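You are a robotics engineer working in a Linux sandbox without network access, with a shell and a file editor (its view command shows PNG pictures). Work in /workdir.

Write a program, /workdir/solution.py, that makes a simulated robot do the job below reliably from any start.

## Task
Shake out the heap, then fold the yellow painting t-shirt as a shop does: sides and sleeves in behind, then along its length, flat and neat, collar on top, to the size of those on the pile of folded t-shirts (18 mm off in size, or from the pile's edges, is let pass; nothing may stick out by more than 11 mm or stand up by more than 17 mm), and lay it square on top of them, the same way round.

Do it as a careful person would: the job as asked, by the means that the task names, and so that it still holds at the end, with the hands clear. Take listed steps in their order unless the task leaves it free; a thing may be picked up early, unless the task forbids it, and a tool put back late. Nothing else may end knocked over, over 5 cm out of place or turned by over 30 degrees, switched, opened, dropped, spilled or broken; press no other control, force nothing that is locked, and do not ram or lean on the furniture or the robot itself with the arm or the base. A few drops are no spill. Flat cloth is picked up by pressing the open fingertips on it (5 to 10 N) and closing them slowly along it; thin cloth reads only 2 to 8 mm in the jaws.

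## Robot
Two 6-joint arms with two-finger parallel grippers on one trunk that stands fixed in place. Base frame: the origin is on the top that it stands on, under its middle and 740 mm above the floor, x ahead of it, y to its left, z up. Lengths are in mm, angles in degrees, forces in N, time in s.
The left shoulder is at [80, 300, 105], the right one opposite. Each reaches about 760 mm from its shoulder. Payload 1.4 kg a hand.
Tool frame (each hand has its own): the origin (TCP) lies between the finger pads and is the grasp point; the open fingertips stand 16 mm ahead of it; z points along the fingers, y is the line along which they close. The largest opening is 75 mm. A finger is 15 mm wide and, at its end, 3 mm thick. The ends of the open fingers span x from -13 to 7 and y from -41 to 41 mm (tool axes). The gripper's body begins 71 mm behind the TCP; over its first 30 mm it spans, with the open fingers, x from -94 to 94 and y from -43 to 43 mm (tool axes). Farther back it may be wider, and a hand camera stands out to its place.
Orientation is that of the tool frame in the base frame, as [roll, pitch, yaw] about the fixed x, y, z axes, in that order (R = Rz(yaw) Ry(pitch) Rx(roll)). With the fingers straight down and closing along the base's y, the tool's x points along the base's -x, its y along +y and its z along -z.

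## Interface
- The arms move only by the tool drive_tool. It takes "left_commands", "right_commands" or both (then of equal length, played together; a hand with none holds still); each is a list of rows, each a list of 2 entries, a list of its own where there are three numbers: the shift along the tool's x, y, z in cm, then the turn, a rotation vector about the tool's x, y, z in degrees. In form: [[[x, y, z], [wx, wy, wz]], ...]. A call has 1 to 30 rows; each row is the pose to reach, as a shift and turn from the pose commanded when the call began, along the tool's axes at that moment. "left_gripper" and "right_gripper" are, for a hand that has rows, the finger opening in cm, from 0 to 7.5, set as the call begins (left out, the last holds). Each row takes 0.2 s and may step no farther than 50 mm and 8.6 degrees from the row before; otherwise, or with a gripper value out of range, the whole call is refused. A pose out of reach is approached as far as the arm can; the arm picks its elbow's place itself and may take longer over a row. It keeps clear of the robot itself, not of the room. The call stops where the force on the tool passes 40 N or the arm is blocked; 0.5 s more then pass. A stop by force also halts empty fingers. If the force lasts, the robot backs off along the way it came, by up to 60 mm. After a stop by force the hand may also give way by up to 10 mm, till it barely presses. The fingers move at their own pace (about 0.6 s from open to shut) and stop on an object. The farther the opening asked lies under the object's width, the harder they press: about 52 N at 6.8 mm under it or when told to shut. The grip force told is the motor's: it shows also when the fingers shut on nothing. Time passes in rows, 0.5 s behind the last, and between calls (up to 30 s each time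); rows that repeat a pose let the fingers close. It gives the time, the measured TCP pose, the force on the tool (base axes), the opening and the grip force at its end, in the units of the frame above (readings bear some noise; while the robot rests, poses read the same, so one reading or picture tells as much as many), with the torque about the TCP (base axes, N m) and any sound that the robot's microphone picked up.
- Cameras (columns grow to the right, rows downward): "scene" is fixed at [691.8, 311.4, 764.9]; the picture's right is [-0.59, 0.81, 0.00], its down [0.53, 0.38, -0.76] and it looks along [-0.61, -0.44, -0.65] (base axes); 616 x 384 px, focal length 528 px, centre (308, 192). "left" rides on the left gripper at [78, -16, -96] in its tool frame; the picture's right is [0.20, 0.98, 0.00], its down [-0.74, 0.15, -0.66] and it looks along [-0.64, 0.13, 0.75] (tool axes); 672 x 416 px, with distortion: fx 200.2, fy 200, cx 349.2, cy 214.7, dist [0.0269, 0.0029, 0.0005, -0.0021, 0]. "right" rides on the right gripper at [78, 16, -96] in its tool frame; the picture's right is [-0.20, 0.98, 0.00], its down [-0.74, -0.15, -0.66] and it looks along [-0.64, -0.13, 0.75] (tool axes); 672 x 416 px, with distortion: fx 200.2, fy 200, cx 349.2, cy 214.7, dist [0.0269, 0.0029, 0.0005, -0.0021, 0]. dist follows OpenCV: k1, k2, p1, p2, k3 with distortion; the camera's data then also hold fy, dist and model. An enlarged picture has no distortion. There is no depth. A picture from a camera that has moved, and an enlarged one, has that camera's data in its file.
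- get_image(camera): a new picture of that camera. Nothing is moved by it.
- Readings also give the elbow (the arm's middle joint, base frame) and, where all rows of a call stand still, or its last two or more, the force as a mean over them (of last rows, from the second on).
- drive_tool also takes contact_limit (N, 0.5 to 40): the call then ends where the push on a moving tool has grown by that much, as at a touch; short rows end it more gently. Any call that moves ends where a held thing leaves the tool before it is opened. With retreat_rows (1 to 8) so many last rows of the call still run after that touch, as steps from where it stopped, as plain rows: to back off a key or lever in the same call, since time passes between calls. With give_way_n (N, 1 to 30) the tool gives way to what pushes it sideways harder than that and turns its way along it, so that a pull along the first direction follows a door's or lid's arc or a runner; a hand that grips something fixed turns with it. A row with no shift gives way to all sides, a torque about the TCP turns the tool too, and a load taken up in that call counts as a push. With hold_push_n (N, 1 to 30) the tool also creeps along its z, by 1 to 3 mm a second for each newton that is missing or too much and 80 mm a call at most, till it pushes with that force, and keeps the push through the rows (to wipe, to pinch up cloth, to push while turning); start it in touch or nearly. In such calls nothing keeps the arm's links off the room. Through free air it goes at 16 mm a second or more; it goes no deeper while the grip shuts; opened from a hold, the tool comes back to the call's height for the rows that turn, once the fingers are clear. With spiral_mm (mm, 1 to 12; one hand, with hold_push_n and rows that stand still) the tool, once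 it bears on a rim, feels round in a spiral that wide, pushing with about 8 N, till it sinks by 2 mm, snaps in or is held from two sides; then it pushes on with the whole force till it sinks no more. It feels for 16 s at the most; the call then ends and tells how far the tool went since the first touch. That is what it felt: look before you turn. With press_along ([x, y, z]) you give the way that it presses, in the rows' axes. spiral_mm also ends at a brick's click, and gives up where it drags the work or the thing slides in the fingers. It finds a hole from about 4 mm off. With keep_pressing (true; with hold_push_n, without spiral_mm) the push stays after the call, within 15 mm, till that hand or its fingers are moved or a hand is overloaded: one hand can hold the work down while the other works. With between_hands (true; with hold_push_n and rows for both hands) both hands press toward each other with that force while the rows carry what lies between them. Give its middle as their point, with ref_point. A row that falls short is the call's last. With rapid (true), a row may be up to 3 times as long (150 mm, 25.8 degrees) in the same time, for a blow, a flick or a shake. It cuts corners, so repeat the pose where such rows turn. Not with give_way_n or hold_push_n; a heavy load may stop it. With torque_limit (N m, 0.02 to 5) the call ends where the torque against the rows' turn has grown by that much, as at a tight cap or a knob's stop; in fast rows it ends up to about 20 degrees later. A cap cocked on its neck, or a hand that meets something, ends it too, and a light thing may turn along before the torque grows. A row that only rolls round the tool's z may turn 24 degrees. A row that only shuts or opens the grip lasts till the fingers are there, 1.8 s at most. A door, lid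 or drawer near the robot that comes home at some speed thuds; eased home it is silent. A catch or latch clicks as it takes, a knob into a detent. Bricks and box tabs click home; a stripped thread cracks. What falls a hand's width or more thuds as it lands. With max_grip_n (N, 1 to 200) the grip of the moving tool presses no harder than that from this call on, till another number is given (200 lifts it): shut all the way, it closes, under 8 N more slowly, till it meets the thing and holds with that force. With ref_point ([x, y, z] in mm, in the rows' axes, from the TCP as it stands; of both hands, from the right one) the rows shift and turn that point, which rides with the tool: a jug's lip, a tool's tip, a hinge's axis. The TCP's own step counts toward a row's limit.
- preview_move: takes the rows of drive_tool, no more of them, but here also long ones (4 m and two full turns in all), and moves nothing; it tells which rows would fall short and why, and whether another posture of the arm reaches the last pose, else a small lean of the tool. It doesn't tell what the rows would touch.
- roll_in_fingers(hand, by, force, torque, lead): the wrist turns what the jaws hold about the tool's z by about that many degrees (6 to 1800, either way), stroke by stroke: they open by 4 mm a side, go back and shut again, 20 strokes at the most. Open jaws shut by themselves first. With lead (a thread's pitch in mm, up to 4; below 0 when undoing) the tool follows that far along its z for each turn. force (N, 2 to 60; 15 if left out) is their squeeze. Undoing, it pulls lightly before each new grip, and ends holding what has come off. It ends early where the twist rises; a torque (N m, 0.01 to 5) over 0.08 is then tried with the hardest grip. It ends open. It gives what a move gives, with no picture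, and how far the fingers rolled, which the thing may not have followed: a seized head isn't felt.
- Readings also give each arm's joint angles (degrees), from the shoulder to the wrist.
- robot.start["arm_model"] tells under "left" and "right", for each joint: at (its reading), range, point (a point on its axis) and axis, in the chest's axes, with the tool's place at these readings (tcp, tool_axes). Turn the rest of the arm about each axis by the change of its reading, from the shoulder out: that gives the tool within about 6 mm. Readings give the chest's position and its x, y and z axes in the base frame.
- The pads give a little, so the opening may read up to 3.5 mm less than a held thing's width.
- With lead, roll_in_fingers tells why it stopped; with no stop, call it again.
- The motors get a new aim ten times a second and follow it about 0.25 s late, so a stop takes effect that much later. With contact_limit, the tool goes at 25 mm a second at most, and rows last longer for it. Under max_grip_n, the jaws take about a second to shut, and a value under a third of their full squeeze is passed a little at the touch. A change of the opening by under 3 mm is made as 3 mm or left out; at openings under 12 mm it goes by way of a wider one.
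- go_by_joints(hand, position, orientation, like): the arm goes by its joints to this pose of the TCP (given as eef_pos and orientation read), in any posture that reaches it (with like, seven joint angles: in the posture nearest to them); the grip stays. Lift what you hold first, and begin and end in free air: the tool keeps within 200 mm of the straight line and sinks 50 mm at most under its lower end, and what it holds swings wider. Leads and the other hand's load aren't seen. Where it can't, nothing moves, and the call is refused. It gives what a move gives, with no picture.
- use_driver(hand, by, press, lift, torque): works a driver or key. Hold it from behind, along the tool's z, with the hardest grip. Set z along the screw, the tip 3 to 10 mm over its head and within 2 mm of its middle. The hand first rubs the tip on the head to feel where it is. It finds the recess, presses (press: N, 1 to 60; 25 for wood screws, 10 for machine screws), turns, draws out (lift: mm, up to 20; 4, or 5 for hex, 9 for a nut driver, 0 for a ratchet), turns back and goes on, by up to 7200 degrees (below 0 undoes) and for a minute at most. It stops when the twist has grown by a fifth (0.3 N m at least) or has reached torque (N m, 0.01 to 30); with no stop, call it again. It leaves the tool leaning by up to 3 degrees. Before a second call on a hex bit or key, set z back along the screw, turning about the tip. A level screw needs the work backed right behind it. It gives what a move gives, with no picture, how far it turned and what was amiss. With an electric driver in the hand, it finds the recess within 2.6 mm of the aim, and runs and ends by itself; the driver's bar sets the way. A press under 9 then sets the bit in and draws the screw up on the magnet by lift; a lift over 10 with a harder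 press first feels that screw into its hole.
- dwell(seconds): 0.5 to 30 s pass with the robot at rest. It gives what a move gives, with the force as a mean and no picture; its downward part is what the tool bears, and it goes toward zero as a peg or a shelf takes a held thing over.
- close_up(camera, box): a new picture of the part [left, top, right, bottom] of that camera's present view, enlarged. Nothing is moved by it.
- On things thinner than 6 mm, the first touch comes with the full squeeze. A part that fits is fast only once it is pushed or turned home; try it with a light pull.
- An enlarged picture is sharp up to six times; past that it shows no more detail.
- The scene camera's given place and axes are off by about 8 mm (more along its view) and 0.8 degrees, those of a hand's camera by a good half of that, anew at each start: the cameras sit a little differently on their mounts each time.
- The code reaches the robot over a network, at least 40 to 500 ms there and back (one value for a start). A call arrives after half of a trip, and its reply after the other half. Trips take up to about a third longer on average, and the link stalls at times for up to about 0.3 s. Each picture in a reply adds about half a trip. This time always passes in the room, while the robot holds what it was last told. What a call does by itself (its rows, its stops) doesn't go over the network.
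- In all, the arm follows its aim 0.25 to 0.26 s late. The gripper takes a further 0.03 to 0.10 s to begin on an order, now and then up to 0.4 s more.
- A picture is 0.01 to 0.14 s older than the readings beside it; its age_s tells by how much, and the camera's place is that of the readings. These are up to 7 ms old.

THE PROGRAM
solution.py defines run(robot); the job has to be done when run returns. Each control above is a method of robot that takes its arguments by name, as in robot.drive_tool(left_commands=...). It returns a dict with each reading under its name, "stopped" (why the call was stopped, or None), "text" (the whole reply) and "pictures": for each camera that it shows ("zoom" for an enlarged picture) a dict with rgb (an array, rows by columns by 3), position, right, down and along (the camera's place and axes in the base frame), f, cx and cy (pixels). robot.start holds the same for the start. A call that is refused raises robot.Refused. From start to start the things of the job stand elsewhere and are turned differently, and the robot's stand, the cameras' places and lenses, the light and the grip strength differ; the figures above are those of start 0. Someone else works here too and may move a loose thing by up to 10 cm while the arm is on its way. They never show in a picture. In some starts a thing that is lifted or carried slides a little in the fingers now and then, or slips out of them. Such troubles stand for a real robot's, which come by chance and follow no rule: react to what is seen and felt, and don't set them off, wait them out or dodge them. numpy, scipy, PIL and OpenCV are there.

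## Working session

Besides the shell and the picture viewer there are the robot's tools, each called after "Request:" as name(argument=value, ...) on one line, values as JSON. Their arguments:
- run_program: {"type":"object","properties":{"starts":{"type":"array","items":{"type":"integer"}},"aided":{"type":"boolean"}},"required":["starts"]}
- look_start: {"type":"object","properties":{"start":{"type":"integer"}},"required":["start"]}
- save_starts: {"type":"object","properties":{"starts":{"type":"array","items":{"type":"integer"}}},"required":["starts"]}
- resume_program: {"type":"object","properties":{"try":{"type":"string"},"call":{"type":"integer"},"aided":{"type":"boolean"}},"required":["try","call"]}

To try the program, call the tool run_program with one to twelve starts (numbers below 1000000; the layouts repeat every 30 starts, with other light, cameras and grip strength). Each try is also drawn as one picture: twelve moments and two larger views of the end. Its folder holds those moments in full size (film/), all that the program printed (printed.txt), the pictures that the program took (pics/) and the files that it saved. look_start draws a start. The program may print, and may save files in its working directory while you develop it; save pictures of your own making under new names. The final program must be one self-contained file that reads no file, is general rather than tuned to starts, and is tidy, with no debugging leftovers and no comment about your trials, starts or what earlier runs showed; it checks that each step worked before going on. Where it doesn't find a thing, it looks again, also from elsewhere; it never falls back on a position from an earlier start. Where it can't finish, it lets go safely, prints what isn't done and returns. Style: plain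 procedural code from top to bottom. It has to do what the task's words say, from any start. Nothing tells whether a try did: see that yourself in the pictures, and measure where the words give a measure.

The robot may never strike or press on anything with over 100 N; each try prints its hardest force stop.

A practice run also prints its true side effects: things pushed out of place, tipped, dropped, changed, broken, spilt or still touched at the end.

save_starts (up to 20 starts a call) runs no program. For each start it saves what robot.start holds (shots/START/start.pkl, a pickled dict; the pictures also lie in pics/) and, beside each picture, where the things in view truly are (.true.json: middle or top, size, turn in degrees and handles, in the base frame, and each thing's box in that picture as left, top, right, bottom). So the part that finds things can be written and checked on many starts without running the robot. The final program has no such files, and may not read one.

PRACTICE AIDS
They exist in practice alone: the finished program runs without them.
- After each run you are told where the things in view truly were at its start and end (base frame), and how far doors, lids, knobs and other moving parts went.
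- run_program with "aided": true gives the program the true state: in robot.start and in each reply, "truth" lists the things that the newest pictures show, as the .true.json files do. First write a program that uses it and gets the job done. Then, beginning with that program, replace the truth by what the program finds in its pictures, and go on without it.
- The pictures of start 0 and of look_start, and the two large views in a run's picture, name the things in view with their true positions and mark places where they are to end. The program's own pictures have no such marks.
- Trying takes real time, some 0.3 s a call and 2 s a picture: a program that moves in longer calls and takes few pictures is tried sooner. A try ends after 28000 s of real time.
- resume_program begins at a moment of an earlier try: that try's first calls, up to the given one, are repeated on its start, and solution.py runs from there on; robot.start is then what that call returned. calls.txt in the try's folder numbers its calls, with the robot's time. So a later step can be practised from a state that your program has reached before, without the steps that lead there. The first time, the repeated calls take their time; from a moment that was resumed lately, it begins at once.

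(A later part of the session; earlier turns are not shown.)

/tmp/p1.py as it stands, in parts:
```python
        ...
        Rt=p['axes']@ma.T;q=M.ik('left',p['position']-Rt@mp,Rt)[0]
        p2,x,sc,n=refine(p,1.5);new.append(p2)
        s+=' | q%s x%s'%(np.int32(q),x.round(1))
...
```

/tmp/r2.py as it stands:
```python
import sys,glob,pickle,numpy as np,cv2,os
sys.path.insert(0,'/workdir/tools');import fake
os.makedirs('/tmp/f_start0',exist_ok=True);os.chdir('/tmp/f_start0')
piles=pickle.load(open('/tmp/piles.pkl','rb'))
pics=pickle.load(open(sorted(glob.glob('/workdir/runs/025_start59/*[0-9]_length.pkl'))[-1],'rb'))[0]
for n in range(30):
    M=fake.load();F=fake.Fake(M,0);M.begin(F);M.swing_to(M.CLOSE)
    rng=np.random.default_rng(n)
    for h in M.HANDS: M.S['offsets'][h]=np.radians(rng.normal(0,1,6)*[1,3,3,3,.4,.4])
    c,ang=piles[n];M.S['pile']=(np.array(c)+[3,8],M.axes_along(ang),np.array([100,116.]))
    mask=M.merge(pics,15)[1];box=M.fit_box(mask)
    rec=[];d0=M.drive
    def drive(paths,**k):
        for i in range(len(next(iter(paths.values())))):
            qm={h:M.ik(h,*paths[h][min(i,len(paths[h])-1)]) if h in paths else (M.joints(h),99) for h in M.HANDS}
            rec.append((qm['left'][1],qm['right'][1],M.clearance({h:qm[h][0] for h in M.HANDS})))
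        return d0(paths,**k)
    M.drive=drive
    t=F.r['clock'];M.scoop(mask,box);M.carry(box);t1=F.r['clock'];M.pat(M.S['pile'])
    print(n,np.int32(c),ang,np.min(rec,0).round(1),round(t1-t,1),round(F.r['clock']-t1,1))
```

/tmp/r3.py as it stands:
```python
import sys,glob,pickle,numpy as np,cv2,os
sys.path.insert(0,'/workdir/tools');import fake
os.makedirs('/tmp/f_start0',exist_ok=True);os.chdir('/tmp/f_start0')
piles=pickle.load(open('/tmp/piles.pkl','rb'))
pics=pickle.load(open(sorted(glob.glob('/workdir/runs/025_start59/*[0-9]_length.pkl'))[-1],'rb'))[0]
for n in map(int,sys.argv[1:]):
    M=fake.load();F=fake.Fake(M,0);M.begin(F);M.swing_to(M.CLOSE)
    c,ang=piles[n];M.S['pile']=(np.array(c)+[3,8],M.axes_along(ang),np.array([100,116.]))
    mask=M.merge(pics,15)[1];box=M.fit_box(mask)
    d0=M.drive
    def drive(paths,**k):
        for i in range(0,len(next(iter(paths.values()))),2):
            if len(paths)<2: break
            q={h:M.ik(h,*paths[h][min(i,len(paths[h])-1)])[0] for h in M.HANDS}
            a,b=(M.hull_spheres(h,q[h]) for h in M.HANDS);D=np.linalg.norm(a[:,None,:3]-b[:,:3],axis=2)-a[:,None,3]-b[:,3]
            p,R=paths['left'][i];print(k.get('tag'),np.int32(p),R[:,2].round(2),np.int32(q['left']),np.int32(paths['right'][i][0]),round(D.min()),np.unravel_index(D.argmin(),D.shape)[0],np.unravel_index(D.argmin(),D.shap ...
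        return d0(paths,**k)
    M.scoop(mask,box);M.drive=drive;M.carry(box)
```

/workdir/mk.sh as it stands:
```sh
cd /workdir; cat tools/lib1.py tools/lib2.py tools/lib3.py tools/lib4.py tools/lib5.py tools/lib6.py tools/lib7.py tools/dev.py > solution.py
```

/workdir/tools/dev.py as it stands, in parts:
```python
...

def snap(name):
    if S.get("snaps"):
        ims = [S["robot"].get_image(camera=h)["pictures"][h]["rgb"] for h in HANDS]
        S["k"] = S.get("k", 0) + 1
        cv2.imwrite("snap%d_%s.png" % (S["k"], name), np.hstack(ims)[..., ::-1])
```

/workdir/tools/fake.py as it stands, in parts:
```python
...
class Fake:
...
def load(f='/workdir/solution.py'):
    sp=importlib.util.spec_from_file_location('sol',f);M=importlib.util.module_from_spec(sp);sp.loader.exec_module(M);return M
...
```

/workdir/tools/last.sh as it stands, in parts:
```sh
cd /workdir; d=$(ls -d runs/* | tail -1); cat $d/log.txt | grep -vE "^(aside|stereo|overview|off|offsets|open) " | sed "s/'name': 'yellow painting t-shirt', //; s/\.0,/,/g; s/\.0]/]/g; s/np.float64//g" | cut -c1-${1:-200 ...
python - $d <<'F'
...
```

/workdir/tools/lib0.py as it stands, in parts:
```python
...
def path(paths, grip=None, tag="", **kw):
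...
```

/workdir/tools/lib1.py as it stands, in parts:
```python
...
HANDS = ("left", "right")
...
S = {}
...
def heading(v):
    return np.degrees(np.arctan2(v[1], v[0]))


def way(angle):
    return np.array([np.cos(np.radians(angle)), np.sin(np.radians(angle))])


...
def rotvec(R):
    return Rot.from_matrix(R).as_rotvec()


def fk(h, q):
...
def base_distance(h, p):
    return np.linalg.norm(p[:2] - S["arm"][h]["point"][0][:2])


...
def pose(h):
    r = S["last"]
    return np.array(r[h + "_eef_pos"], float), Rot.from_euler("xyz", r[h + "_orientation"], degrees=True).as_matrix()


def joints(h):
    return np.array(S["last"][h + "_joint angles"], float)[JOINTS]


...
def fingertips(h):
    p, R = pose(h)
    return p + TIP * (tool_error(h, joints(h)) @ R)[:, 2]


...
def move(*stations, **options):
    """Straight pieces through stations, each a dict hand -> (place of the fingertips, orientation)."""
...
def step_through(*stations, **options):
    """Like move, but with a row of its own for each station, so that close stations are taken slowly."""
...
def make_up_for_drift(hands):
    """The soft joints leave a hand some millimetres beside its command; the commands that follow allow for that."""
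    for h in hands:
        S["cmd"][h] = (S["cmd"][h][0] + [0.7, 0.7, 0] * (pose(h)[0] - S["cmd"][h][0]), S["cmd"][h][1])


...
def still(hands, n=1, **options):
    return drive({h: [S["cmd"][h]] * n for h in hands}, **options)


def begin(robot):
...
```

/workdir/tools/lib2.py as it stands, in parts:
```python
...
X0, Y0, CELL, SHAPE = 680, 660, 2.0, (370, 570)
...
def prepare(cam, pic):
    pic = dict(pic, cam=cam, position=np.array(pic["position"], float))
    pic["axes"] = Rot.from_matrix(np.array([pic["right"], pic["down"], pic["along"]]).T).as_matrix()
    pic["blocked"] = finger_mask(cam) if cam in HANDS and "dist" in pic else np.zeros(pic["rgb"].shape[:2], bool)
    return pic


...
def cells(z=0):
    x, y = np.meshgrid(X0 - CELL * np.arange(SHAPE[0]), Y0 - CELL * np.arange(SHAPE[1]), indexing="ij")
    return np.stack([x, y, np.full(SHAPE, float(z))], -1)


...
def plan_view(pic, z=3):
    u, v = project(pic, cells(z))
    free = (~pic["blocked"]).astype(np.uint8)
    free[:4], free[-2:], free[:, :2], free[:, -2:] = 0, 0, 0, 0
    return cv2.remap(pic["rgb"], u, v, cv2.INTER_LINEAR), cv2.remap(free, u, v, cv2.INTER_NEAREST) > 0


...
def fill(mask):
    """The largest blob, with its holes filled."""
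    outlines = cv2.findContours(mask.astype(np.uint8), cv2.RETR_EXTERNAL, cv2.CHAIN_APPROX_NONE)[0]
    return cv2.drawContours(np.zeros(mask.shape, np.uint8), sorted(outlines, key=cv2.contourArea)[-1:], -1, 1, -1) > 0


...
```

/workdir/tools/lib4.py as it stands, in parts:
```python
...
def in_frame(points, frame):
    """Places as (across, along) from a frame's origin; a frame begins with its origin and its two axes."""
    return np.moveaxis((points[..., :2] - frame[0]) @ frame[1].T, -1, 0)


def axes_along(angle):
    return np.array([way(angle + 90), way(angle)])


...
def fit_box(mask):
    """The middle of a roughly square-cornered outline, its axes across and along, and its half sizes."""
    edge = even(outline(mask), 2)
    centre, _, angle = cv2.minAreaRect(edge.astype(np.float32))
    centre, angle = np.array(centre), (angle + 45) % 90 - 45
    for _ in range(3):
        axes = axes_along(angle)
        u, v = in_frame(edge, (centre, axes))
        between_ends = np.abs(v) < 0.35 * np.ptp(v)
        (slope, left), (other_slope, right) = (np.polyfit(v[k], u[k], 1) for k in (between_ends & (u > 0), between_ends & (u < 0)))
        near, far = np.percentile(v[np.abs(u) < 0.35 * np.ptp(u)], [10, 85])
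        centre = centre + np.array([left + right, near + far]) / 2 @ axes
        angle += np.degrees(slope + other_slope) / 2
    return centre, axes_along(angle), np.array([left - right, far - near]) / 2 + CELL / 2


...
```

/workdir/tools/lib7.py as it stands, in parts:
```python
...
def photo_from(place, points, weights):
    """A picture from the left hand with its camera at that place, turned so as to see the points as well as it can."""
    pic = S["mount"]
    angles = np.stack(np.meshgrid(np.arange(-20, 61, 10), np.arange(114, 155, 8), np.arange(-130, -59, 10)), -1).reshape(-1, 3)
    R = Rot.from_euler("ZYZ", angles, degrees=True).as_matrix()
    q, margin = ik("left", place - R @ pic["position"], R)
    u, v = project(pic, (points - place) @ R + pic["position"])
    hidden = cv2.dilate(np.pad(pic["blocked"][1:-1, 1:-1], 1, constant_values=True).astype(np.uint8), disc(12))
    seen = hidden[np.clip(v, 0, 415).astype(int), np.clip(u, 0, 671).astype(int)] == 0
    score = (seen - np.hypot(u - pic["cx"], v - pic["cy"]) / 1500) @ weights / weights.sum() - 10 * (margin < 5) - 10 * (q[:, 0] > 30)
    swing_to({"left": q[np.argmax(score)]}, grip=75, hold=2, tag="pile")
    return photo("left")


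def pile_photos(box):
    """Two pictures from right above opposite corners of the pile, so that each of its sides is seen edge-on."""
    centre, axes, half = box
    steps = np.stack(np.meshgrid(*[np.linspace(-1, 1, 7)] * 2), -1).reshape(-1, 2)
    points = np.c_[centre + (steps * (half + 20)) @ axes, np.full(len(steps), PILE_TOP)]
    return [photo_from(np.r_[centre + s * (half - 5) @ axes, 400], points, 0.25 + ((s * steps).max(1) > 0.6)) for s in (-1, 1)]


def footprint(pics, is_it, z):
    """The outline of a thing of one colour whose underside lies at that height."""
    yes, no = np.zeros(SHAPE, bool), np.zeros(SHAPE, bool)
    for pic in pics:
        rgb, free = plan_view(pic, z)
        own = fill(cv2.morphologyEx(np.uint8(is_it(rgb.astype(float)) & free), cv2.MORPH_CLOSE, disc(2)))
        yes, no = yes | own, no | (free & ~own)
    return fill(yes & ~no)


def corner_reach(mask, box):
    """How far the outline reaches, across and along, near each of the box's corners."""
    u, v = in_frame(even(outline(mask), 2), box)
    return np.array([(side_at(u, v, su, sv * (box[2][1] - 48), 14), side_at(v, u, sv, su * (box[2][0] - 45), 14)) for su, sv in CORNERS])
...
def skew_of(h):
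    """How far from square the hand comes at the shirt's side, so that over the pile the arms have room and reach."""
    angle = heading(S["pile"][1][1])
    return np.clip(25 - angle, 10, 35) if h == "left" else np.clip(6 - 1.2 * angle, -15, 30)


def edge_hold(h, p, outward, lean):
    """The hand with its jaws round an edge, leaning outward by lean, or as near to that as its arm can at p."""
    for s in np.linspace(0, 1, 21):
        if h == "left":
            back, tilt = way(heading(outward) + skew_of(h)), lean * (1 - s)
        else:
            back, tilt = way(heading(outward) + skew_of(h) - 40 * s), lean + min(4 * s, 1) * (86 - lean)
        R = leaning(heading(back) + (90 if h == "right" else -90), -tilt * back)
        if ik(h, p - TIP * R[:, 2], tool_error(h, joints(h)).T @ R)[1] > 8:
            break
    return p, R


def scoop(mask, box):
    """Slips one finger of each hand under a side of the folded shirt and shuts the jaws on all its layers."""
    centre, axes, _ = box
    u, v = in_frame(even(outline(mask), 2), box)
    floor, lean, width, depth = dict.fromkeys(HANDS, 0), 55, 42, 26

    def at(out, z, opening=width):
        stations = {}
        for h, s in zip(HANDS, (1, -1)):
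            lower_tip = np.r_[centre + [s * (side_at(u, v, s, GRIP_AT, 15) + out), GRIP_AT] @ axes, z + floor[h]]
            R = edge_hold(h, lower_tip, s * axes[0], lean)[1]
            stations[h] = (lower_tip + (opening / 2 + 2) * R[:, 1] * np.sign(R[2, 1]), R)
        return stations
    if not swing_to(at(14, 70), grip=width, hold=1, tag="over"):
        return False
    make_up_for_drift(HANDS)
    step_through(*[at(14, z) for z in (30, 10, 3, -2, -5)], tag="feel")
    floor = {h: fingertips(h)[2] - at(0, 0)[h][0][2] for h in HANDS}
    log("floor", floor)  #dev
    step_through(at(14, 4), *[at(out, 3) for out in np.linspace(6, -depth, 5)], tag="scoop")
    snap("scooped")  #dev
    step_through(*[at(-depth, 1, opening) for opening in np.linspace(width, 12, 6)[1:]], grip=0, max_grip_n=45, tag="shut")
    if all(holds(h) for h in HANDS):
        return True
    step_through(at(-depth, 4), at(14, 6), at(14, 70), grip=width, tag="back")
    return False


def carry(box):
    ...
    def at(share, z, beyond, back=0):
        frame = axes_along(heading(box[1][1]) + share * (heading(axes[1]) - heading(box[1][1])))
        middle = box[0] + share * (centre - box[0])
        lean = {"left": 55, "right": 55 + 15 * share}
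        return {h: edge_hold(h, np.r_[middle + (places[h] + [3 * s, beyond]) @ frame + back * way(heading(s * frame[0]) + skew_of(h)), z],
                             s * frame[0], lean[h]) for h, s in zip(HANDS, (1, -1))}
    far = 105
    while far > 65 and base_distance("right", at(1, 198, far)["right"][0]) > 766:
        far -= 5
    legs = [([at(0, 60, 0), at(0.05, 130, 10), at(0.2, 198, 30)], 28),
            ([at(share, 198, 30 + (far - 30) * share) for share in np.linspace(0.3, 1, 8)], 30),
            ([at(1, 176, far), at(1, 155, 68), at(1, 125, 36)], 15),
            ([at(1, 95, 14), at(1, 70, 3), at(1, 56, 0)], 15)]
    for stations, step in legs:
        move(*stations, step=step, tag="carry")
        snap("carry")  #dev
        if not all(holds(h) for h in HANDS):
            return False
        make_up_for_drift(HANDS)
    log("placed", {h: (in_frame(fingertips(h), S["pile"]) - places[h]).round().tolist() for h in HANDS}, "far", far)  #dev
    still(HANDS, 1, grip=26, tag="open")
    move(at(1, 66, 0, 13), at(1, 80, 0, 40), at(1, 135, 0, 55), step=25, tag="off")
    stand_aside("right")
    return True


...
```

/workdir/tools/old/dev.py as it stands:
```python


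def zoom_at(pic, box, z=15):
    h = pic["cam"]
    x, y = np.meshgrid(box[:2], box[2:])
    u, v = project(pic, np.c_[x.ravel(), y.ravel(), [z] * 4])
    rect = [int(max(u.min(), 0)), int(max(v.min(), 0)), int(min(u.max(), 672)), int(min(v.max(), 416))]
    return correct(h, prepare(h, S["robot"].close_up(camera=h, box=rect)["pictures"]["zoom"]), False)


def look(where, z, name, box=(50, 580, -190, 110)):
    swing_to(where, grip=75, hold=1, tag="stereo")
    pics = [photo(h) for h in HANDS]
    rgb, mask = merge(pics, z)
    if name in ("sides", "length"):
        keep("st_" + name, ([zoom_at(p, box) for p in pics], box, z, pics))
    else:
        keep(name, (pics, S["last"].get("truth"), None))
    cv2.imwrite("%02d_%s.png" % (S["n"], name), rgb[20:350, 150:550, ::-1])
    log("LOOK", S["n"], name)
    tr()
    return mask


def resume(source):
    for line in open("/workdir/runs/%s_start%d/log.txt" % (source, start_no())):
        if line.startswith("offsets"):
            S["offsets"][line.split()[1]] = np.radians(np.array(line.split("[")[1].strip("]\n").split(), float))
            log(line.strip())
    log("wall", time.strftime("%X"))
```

View /workdir/view/a.png

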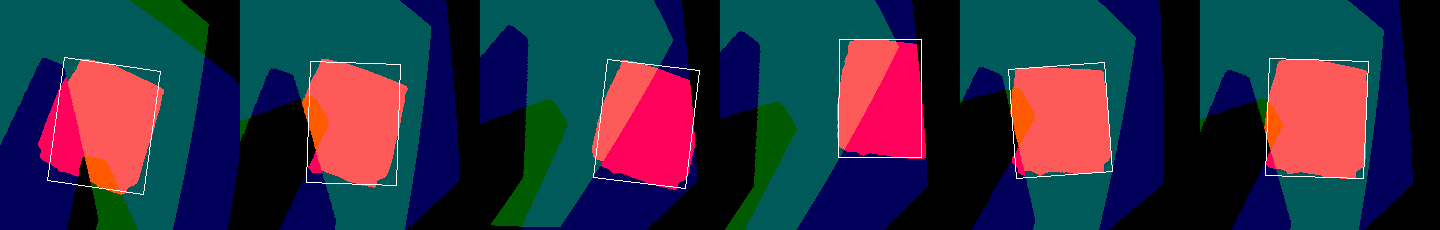

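```bash
cd /workdir; cat > /tmp/e3.py <<'E'
import sys;sys.path.insert(0,'/tmp');from sub import sub
sub('tools/lib4.py',[
('for k in (between_ends & (u > 0), between_ends & (u < 0)))','for k in (between_ends & (s * u > 0.25 * np.ptp(u)) for s in (1, -1)))'),
])
sub('tools/lib7.py',[
('lean + min(4 * s, 1) * (86 - lean)','lean + min(1.5 * s, 1) * (86 - lean)'),
('''    return [photo_from(np.r_[centre + s * (half - 5) @ axes, 400], points, 0.25 + ((s * steps).max(1) > 0.6)) for s in (-1, 1)]
''','''    places = [centre + s * (half - 5) @ axes for s in (-1, 1)]
    while base_distance("left", places[0]) < 195:
        places[0] = places[0] + 5 * axes[1]
    return [photo_from(np.r_[p, 400], points, 0.25 + ((s * steps).max(1) > 0.6)) for p, s in zip(places, (-1, 1))]
'''),
('- 10 * (margin < 5) - 10 * (q[:, 0] > 30)','- 10 * (margin < 5) - 10 * (np.abs(q[:, 0] + 20) > 50)'),
('''        yes, no = yes | own, no | (free & ~own)
    return fill(yes & ~no)
''','''        yes, no = yes | own, no | (free & ~own)
    mask = fill(yes & ~no)
    if not mask.any():
        return mask
    hull = cv2.fillConvexPoly(np.zeros(SHAPE, np.uint8), cv2.convexHull(np.int32(np.argwhere(mask)[:, ::-1])), 1)
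    return fill((hull > 0) & ~no)
'''),
('''        lean = {"left": 55, "right": 55 + 15 * share}
        return {h: edge_hold(h, np.r_[middle + (places[h] + [3 * s, beyond]) @ frame + back * way(heading(s * frame[0]) + skew_of(h)), z],
                             s * frame[0], lean[h]) for h, s in zip(HANDS, (1, -1))}
''','''        stations = {}
        for h, s, lean in zip(HANDS, (1, -1), (55, 55 + 13 * share)):
            p = middle + (places[h] + [3 * s, beyond]) @ frame + back * way(heading(s * frame[0]) + skew_of(h))
            R = edge_hold(h, np.r_[p, z], s * frame[0], lean)
            # The flatter a hand lies, the sooner its thick lower finger would rest on the pile.
            stations[h] = (np.r_[p, max(z, min(z, 68) + 1.1 * (np.degrees(np.arccos(-R[2, 2])) - 67))], R)
        return stations
'''),
('''            break
    return p, R
''','''            break
    return R
'''),
('edge_hold(h, lower_tip, s * axes[0], lean)[1]','edge_hold(h, lower_tip, s * axes[0], lean)'),
('''    still(HANDS, 1, grip=26, tag="open")
    move(at(1, 66, 0, 13), at(1, 80, 0, 40), at(1, 135, 0, 55), step=25, tag="off")
''','''    step_through(at(1, 61, 0), at(1, 65, 0), grip=26, tag="open")
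    move(at(1, 69, 0, 13), at(1, 82, 0, 40), at(1, 135, 0, 55), step=25, tag="off")
'''),
('''    make_up_for_drift(HANDS)
    step_through(*[at(14, z) for z in (30, 10, 3, -2, -5)], tag="feel")
''','''    make_up_for_drift(HANDS)
    snap("over", box)  #dev
    step_through(*[at(14, z) for z in (30, 10, 3, -2, -5)], tag="feel")
'''),
('snap("scooped")','snap("scooped", box)'),
('snap("carry")','snap("carry", S["pile"])'),
])
s=open('tools/dev.py').read();s=s[:s.index('def snap')]+'''def snap(name, box):
    if not S.get("dry"):
        pics = [photo(h) for h in HANDS]
        S["k"] = S.get("k", 0) + 1
        cv2.imwrite("snap%d_%s.jpg" % (S["k"], name), np.hstack([p["rgb"] for p in pics])[..., ::-1])
        pickle.dump((pics, S["last"].get("truth"), box, {h: fingertips(h) for h in HANDS}), open("snap%d_%s.pk" % (S["k"], name), "wb"))
'''
open('tools/dev.py','w').write(s)
E
python /tmp/e3.py; sh mk.sh; sed -i 's/M.begin(F);M.swing_to/M.begin(F);M.S["dry"]=1;M.swing_to/' /tmp/r2.py /tmp/r3.py; python /tmp/r2.py | awk '{printf "%s;  ", $0} NR%2==0{print ""}'; sed -i 's/p2,x,sc,n=refine(p,1.5)/p2,x=p,np.zeros(3)/' /tmp/p1.py; python /tmp/p1.py | tr -s ' ' | grep -E "start(22|46|55|50|38|49|16)|^\[" | sed 's/|.*x\[0. 0. 0.\]//'; cat > /tmp/r4.py <<'E'
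import sys,glob,pickle,numpy as np,cv2,os
sys.path.insert(0,'/workdir/tools');import fake
os.chdir('/tmp/f_start0')
piles=pickle.load(open('/tmp/piles.pkl','rb'))
M=fake.load();F=fake.Fake(M,0);M.begin(F);M.S['dry']=1
pic,(p,R)=M.prepare("left",F.start["pictures"]["left"]),M.pose("left")
M.S['mount']=dict(pic,position=R.T@(pic["position"]-p),axes=R.T@pic["axes"])
def photo(h):
    p,R=M.pose(h);m=M.S['mount'];return dict(m,position=p+R@m['position'],axes=R@m['axes'],q=M.joints(h))
M.photo=photo
for n in range(30):
    c,ang=piles[n];box=(np.array(c),M.axes_along(ang),np.array([100,116.]))
    pics=M.pile_photos(box);fr=[M.plan_view(p,47)[1] for p in pics]
    u,v=M.in_frame(M.cells(),box);ring=(np.abs(u)<120)&(np.abs(v)<136)&((np.abs(u)>85)|(np.abs(v)>100))
    print(n,np.int32(c),ang,[np.int32(p['q']).tolist() for p in pics],[round((f&ring).sum()/ring.sum(),2) for f in fr+[fr[0]|fr[1]]])
E
python /tmp/r4.py | sed 's/np.float64//g'
```

```text
0 [357 412] 7.0 [  5.   12.8 102.2] 25.4 32.2;  1 [322 417] 8.0 [ 5.2 10.6 94.4] 25.6 32.2;  
2 [346 387] -4.0 [ 5.   9.8 91. ] 25.6 32.2;  3 [324 383] -7.0 [ 5.   8.4 90.2] 25.8 32.2;  
4 [377 358] -9.0 [ 5.   8.3 96.2] 25.4 32.2;  5 [380 424] -1.0 [ 5.1  5.4 87.1] 26.0 32.2;  
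6 [323 410] -8.0 [ 5.2  9.3 73.8] 26.0 32.2;  7 [367 352] -3.0 [ 5.3 11.1 94.2] 25.4 32.2;  
8 [331 463] 1.0 [ 5.2  7.2 56. ] 25.8 32.2;  9 [368 426] 4.0 [ 5.1 10.9 84.5] 25.8 32.2;  
10 [310 400] 10.0 [ 5.  10.1 93.8] 25.4 32.2;  11 [336 338] -2.0 [  5.2   5.6 102.2] 25.0 32.2;  
12 [330 361] -11.0 [ 5.3  7.2 90.1] 25.4 32.2;  13 [368 339] -13.0 [ 5.   7.8 91. ] 25.6 32.2;  
14 [336 415] 3.0 [ 5.2  5.9 89.5] 25.8 32.2;  15 [329 342] 27.0 [  5.1  16.3 102.2] 25.8 32.2;  
16 [325 445] -16.0 [ 5.   6.7 21.3] 25.8 32.2;  17 [357 429] 4.0 [ 5.   9.8 77.6] 25.8 32.2;  
18 [343 411] -7.0 [ 5.1  5.7 90.7] 25.8 32.2;  19 [339 429] -6.0 [ 5.   5.2 76.5] 26.0 32.2;  
20 [378 331] -4.0 [  5.1   9.  102.2] 25.6 32.2;  21 [379 379] -11.0 [ 5.   7.3 76.1] 26.0 32.2;  
22 [334 450] -21.0 [ 5.1  6.6 25.2] 26.4 32.2;  23 [359 364] 21.0 [  5.1  11.8 102.2] 25.4 32.2;  
24 [375 373] 0.0 [ 5.1  5.1 90.7] 25.6 32.2;  25 [333 325] -16.0 [ 5.   5.4 87.6] 25.2 32.2;  
26 [390 431] 9.0 [  5.    5.2 102.2] 25.0 32.2;  27 [368 417] 17.0 [  5.   10.4 102.2] 25.4 32.2;  
28 [393 401] 6.0 [ 5.   5.4 90.3] 25.6 32.2;  29 [334 375] 16.0 [  5.1   7.5 102.2] 25.4 32.2;  
023_start38/01  [ 8 -2 1 195 215] [ 8 -2 1 195 215]
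023_start46/01  [ 8 -8 9 188 237] [ 8 -8 9 188 237]
025_start49/01  [ 4 -2 2 199 231] [ 4 -2 2 199 231]
025_start50/01  [ 5 8 4 166 236] [ 5 8 4 166 236]
025_start50/02  [ 2 -6 2 200 233] [ 2 -6 2 200 233]
025_start50/17  [ 3 -7 1 200 233] [ 3 -7 1 200 233]
025_start55/01  [ -1 2 9 187 236] [ -1 2 9 187 236]
025_start55/02  [ 2 -1 1 196 224] [ 2 -1 1 196 224]
030_start16/01  [ 1 2 1 194 228] [ 1 2 1 194 228]
030_start16/02  [-21 12 -7 187 224] [-21 12 -7 187 224]
030_start22/01  [ -1 5 1 195 236] [ -1 5 1 195 236]
030_start22/02  [ -3 8 0 206 236] [ -3 8 0 206 236]
[ 1.3 3.3 1.2 198.7 231.3 1.3 3.3 1.2 198.7 231.3] [5.1 6.9 2.1 7. 4.3 5.1 6.9 2.1 7. 4.3]
0 [357 412] 7.0 [[-40, -12, 81, 80, 59, 48], [-47, 27, 46, 69, 66, 90]] [(0.88), (0.58), (1.0)]
1 [322 417] 8.0 [[-46, -21, 89, 76, 66, 60], [-51, 22, 54, 69, 63, 86]] [(0.94), (0.58), (1.0)]
2 [346 387] -4.0 [[-40, -18, 86, 77, 63, 57], [-42, 28, 46, 72, 63, 86]] [(0.94), (0.58), (1.0)]
3 [324 383] -7.0 [[-38, -13, 83, 79, 59, 50], [-42, 33, 36, 81, 57, 75]] [(0.9), (0.58), (0.99)]
4 [377 358] -9.0 [[-32, -10, 80, 81, 58, 46], [-34, 28, 45, 68, 67, 92]] [(0.89), (0.6), (1.0)]
5 [380 424] -1.0 [[-43, -6, 77, 81, 57, 44], [-43, 29, 49, 55, 65, 97]] [(0.89), (0.51), (1.0)]
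6 [323 410] -8.0 [[-44, -9, 79, 82, 56, 43], [-45, 28, 45, 73, 61, 83]] [(0.91), (0.59), (0.99)]
7 [367 352] -3.0 [[-28, -12, 82, 79, 60, 50], [-36, 25, 51, 67, 66, 90]] [(0.88), (0.58), (1.0)]
8 [331 463] 1.0 [[-57, -11, 83, 74, 49, 45], [-49, 23, 46, 76, 84, 101]] [(0.91), (0.63), (0.97)]
9 [368 426] 4.0 [[-42, -8, 78, 81, 57, 45], [-46, 34, 35, 73, 66, 91]] [(0.88), (0.59), (1.0)]
10 [310 400] 10.0 [[-40, -19, 87, 77, 64, 57], [-52, 22, 49, 81, 67, 82]] [(0.89), (0.66), (1.0)]
11 [336 338] -2.0 [[-27, -25, 91, 75, 71, 68], [-38, 21, 51, 79, 69, 86]] [(0.93), (0.67), (1.0)]
12 [330 361] -11.0 [[-34, -16, 85, 78, 62, 53], [-38, 27, 46, 74, 59, 80]] [(0.92), (0.58), (0.99)]
13 [368 339] -13.0 [[-32, -17, 86, 77, 63, 55], [-32, 32, 38, 74, 63, 86]] [(0.94), (0.58), (1.0)]
14 [336 415] 3.0 [[-42, -10, 80, 81, 57, 45], [-48, 24, 52, 67, 65, 89]] [(0.88), (0.59), (1.0)]
15 [329 342] 27.0 [[-10, -20, 85, 81, 84, 81], [-50, 5, 73, 73, 68, 94]] [(0.89), (0.83), (1.0)]
16 [325 445] -16.0 [[-54, -4, 77, 79, 46, 36], [-42, 15, 60, 70, 82, 109]] [(0.91), (0.68), (1.0)]
17 [357 429] 4.0 [[-44, -8, 78, 82, 56, 43], [-47, 32, 38, 72, 65, 90]] [(0.88), (0.59), (1.0)]
18 [343 411] -7.0 [[-44, -8, 78, 82, 56, 43], [-43, 33, 36, 76, 62, 84]] [(0.91), (0.59), (1.0)]
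19 [339 429] -6.0 [[-50, -11, 81, 80, 58, 47], [-46, 26, 48, 68, 66, 91]] [(0.95), (0.6), (1.0)]
20 [378 331] -4.0 [[-23, -14, 84, 76, 62, 55], [-32, 31, 36, 82, 72, 91]] [(0.88), (0.68), (1.0)]
21 [379 379] -11.0 [[-40, -11, 81, 80, 58, 47], [-36, 34, 36, 73, 66, 91]] [(0.93), (0.6), (1.0)]
22 [334 450] -21.0 [[-69, -21, 97, 79, 54, 67], [-39, 17, 55, 72, 90, 110]] [(0.9), (0.68), (0.94)]
23 [359 364] 21.0 [[-18, -16, 83, 80, 79, 74], [-47, 23, 50, 81, 65, 87]] [(0.89), (0.82), (1.0)]
24 [375 373] 0.0 [[-30, -9, 80, 80, 58, 47], [-38, 29, 39, 80, 74, 95]] [(0.87), (0.7), (1.0)]
25 [333 325] -16.0 [[-25, -15, 84, 78, 61, 53], [-31, 25, 44, 82, 68, 83]] [(0.9), (0.69), (0.99)]
26 [390 431] 9.0 [[-37, -4, 76, 77, 60, 51], [-45, 30, 43, 66, 73, 100]] [(0.87), (0.6), (1.0)]
27 [368 417] 17.0 [[-34, -14, 85, 73, 67, 62], [-49, 28, 40, 80, 74, 95]] [(0.88), (0.68), (1.0)]
28 [393 401] 6.0 [[-32, -8, 79, 75, 62, 55], [-42, 34, 37, 71, 69, 94]] [(0.88), (0.58), (1.0)]
29 [334 375] 16.0 [[-29, -24, 91, 75, 70, 67], [-49, 22, 52, 81, 64, 85]] [(0.88), (0.83), (1.0)]/workdir/solution.py:1378: RuntimeWarning: invalid value encountered in arccos
  stations[h] = (np.r_[p, max(z, min(z, 68) + 1.1 * (np.degrees(np.arccos(-R[2, 2])) - 67))], R)
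/workdir/solution.py:1378: RuntimeWarning: invalid value encountered in arccos
  stations[h] = (np.r_[p, max(z, min(z, 68) + 1.1 * (np.degrees(np.arccos(-R[2, 2])) - 67))], R)
/workdir/solution.py:1378: RuntimeWarning: invalid value encountered in arccos
  stations[h] = (np.r_[p, max(z, min(z, 68) + 1.1 * (np.degrees(np.arccos(-R[2, 2])) - 67))], R)
/workdir/solution.py:1378: RuntimeWarning: invalid value encountered in arccos
  stations[h] = (np.r_[p, max(z, min(z, 68) + 1.1 * (np.degrees(np.arccos(-R[2, 2])) - 67))], R)
/workdir/solution.py:1378: RuntimeWarning: invalid value encountered in arccos
  stations[h] = (np.r_[p, max(z, min(z, 68) + 1.1 * (np.degrees(np.arccos(-R[2, 2])) - 67))], R)
```

```bash
cd /workdir && ls && ls tools && cat mk.sh && wc -l tools/lib*.py tools/dev.py
```

```text
mk.sh
pics
runs
shots
solution.py
start0
tools
view
data.py
dev.py
dry.py
exp.py
exp010.py
exp013.py
exp015.py
exp018.py
exp019.py
exp020.py
exp021.py
exp1.py
exp2.py
exp3.py
exp_base.py
fake.py
hang.py
hang2.py
kin.py
last.sh
lib0.py
lib1.py
lib2.py
lib3.py
lib4.py
lib5.py
lib6.py
lib7.py
manh.py
mkpk.py
mont.py
old
ov.py
pstat.py
pv.py
sheet.py
snaps.py
st.py
sv.py
transl.py
views.py
views2.py
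views3.py
zz.py
cd /workdir; cat tools/lib1.py tools/lib2.py tools/lib3.py tools/lib4.py tools/lib5.py tools/lib6.py tools/lib7.py tools/dev.py > solution.py
  123 tools/lib0.py
  256 tools/lib1.py
  230 tools/lib2.py
  265 tools/lib3.py
   80 tools/lib4.py
  100 tools/lib5.py
  146 tools/lib6.py
  456 tools/lib7.py
  100 tools/dev.py
 1756 total
```

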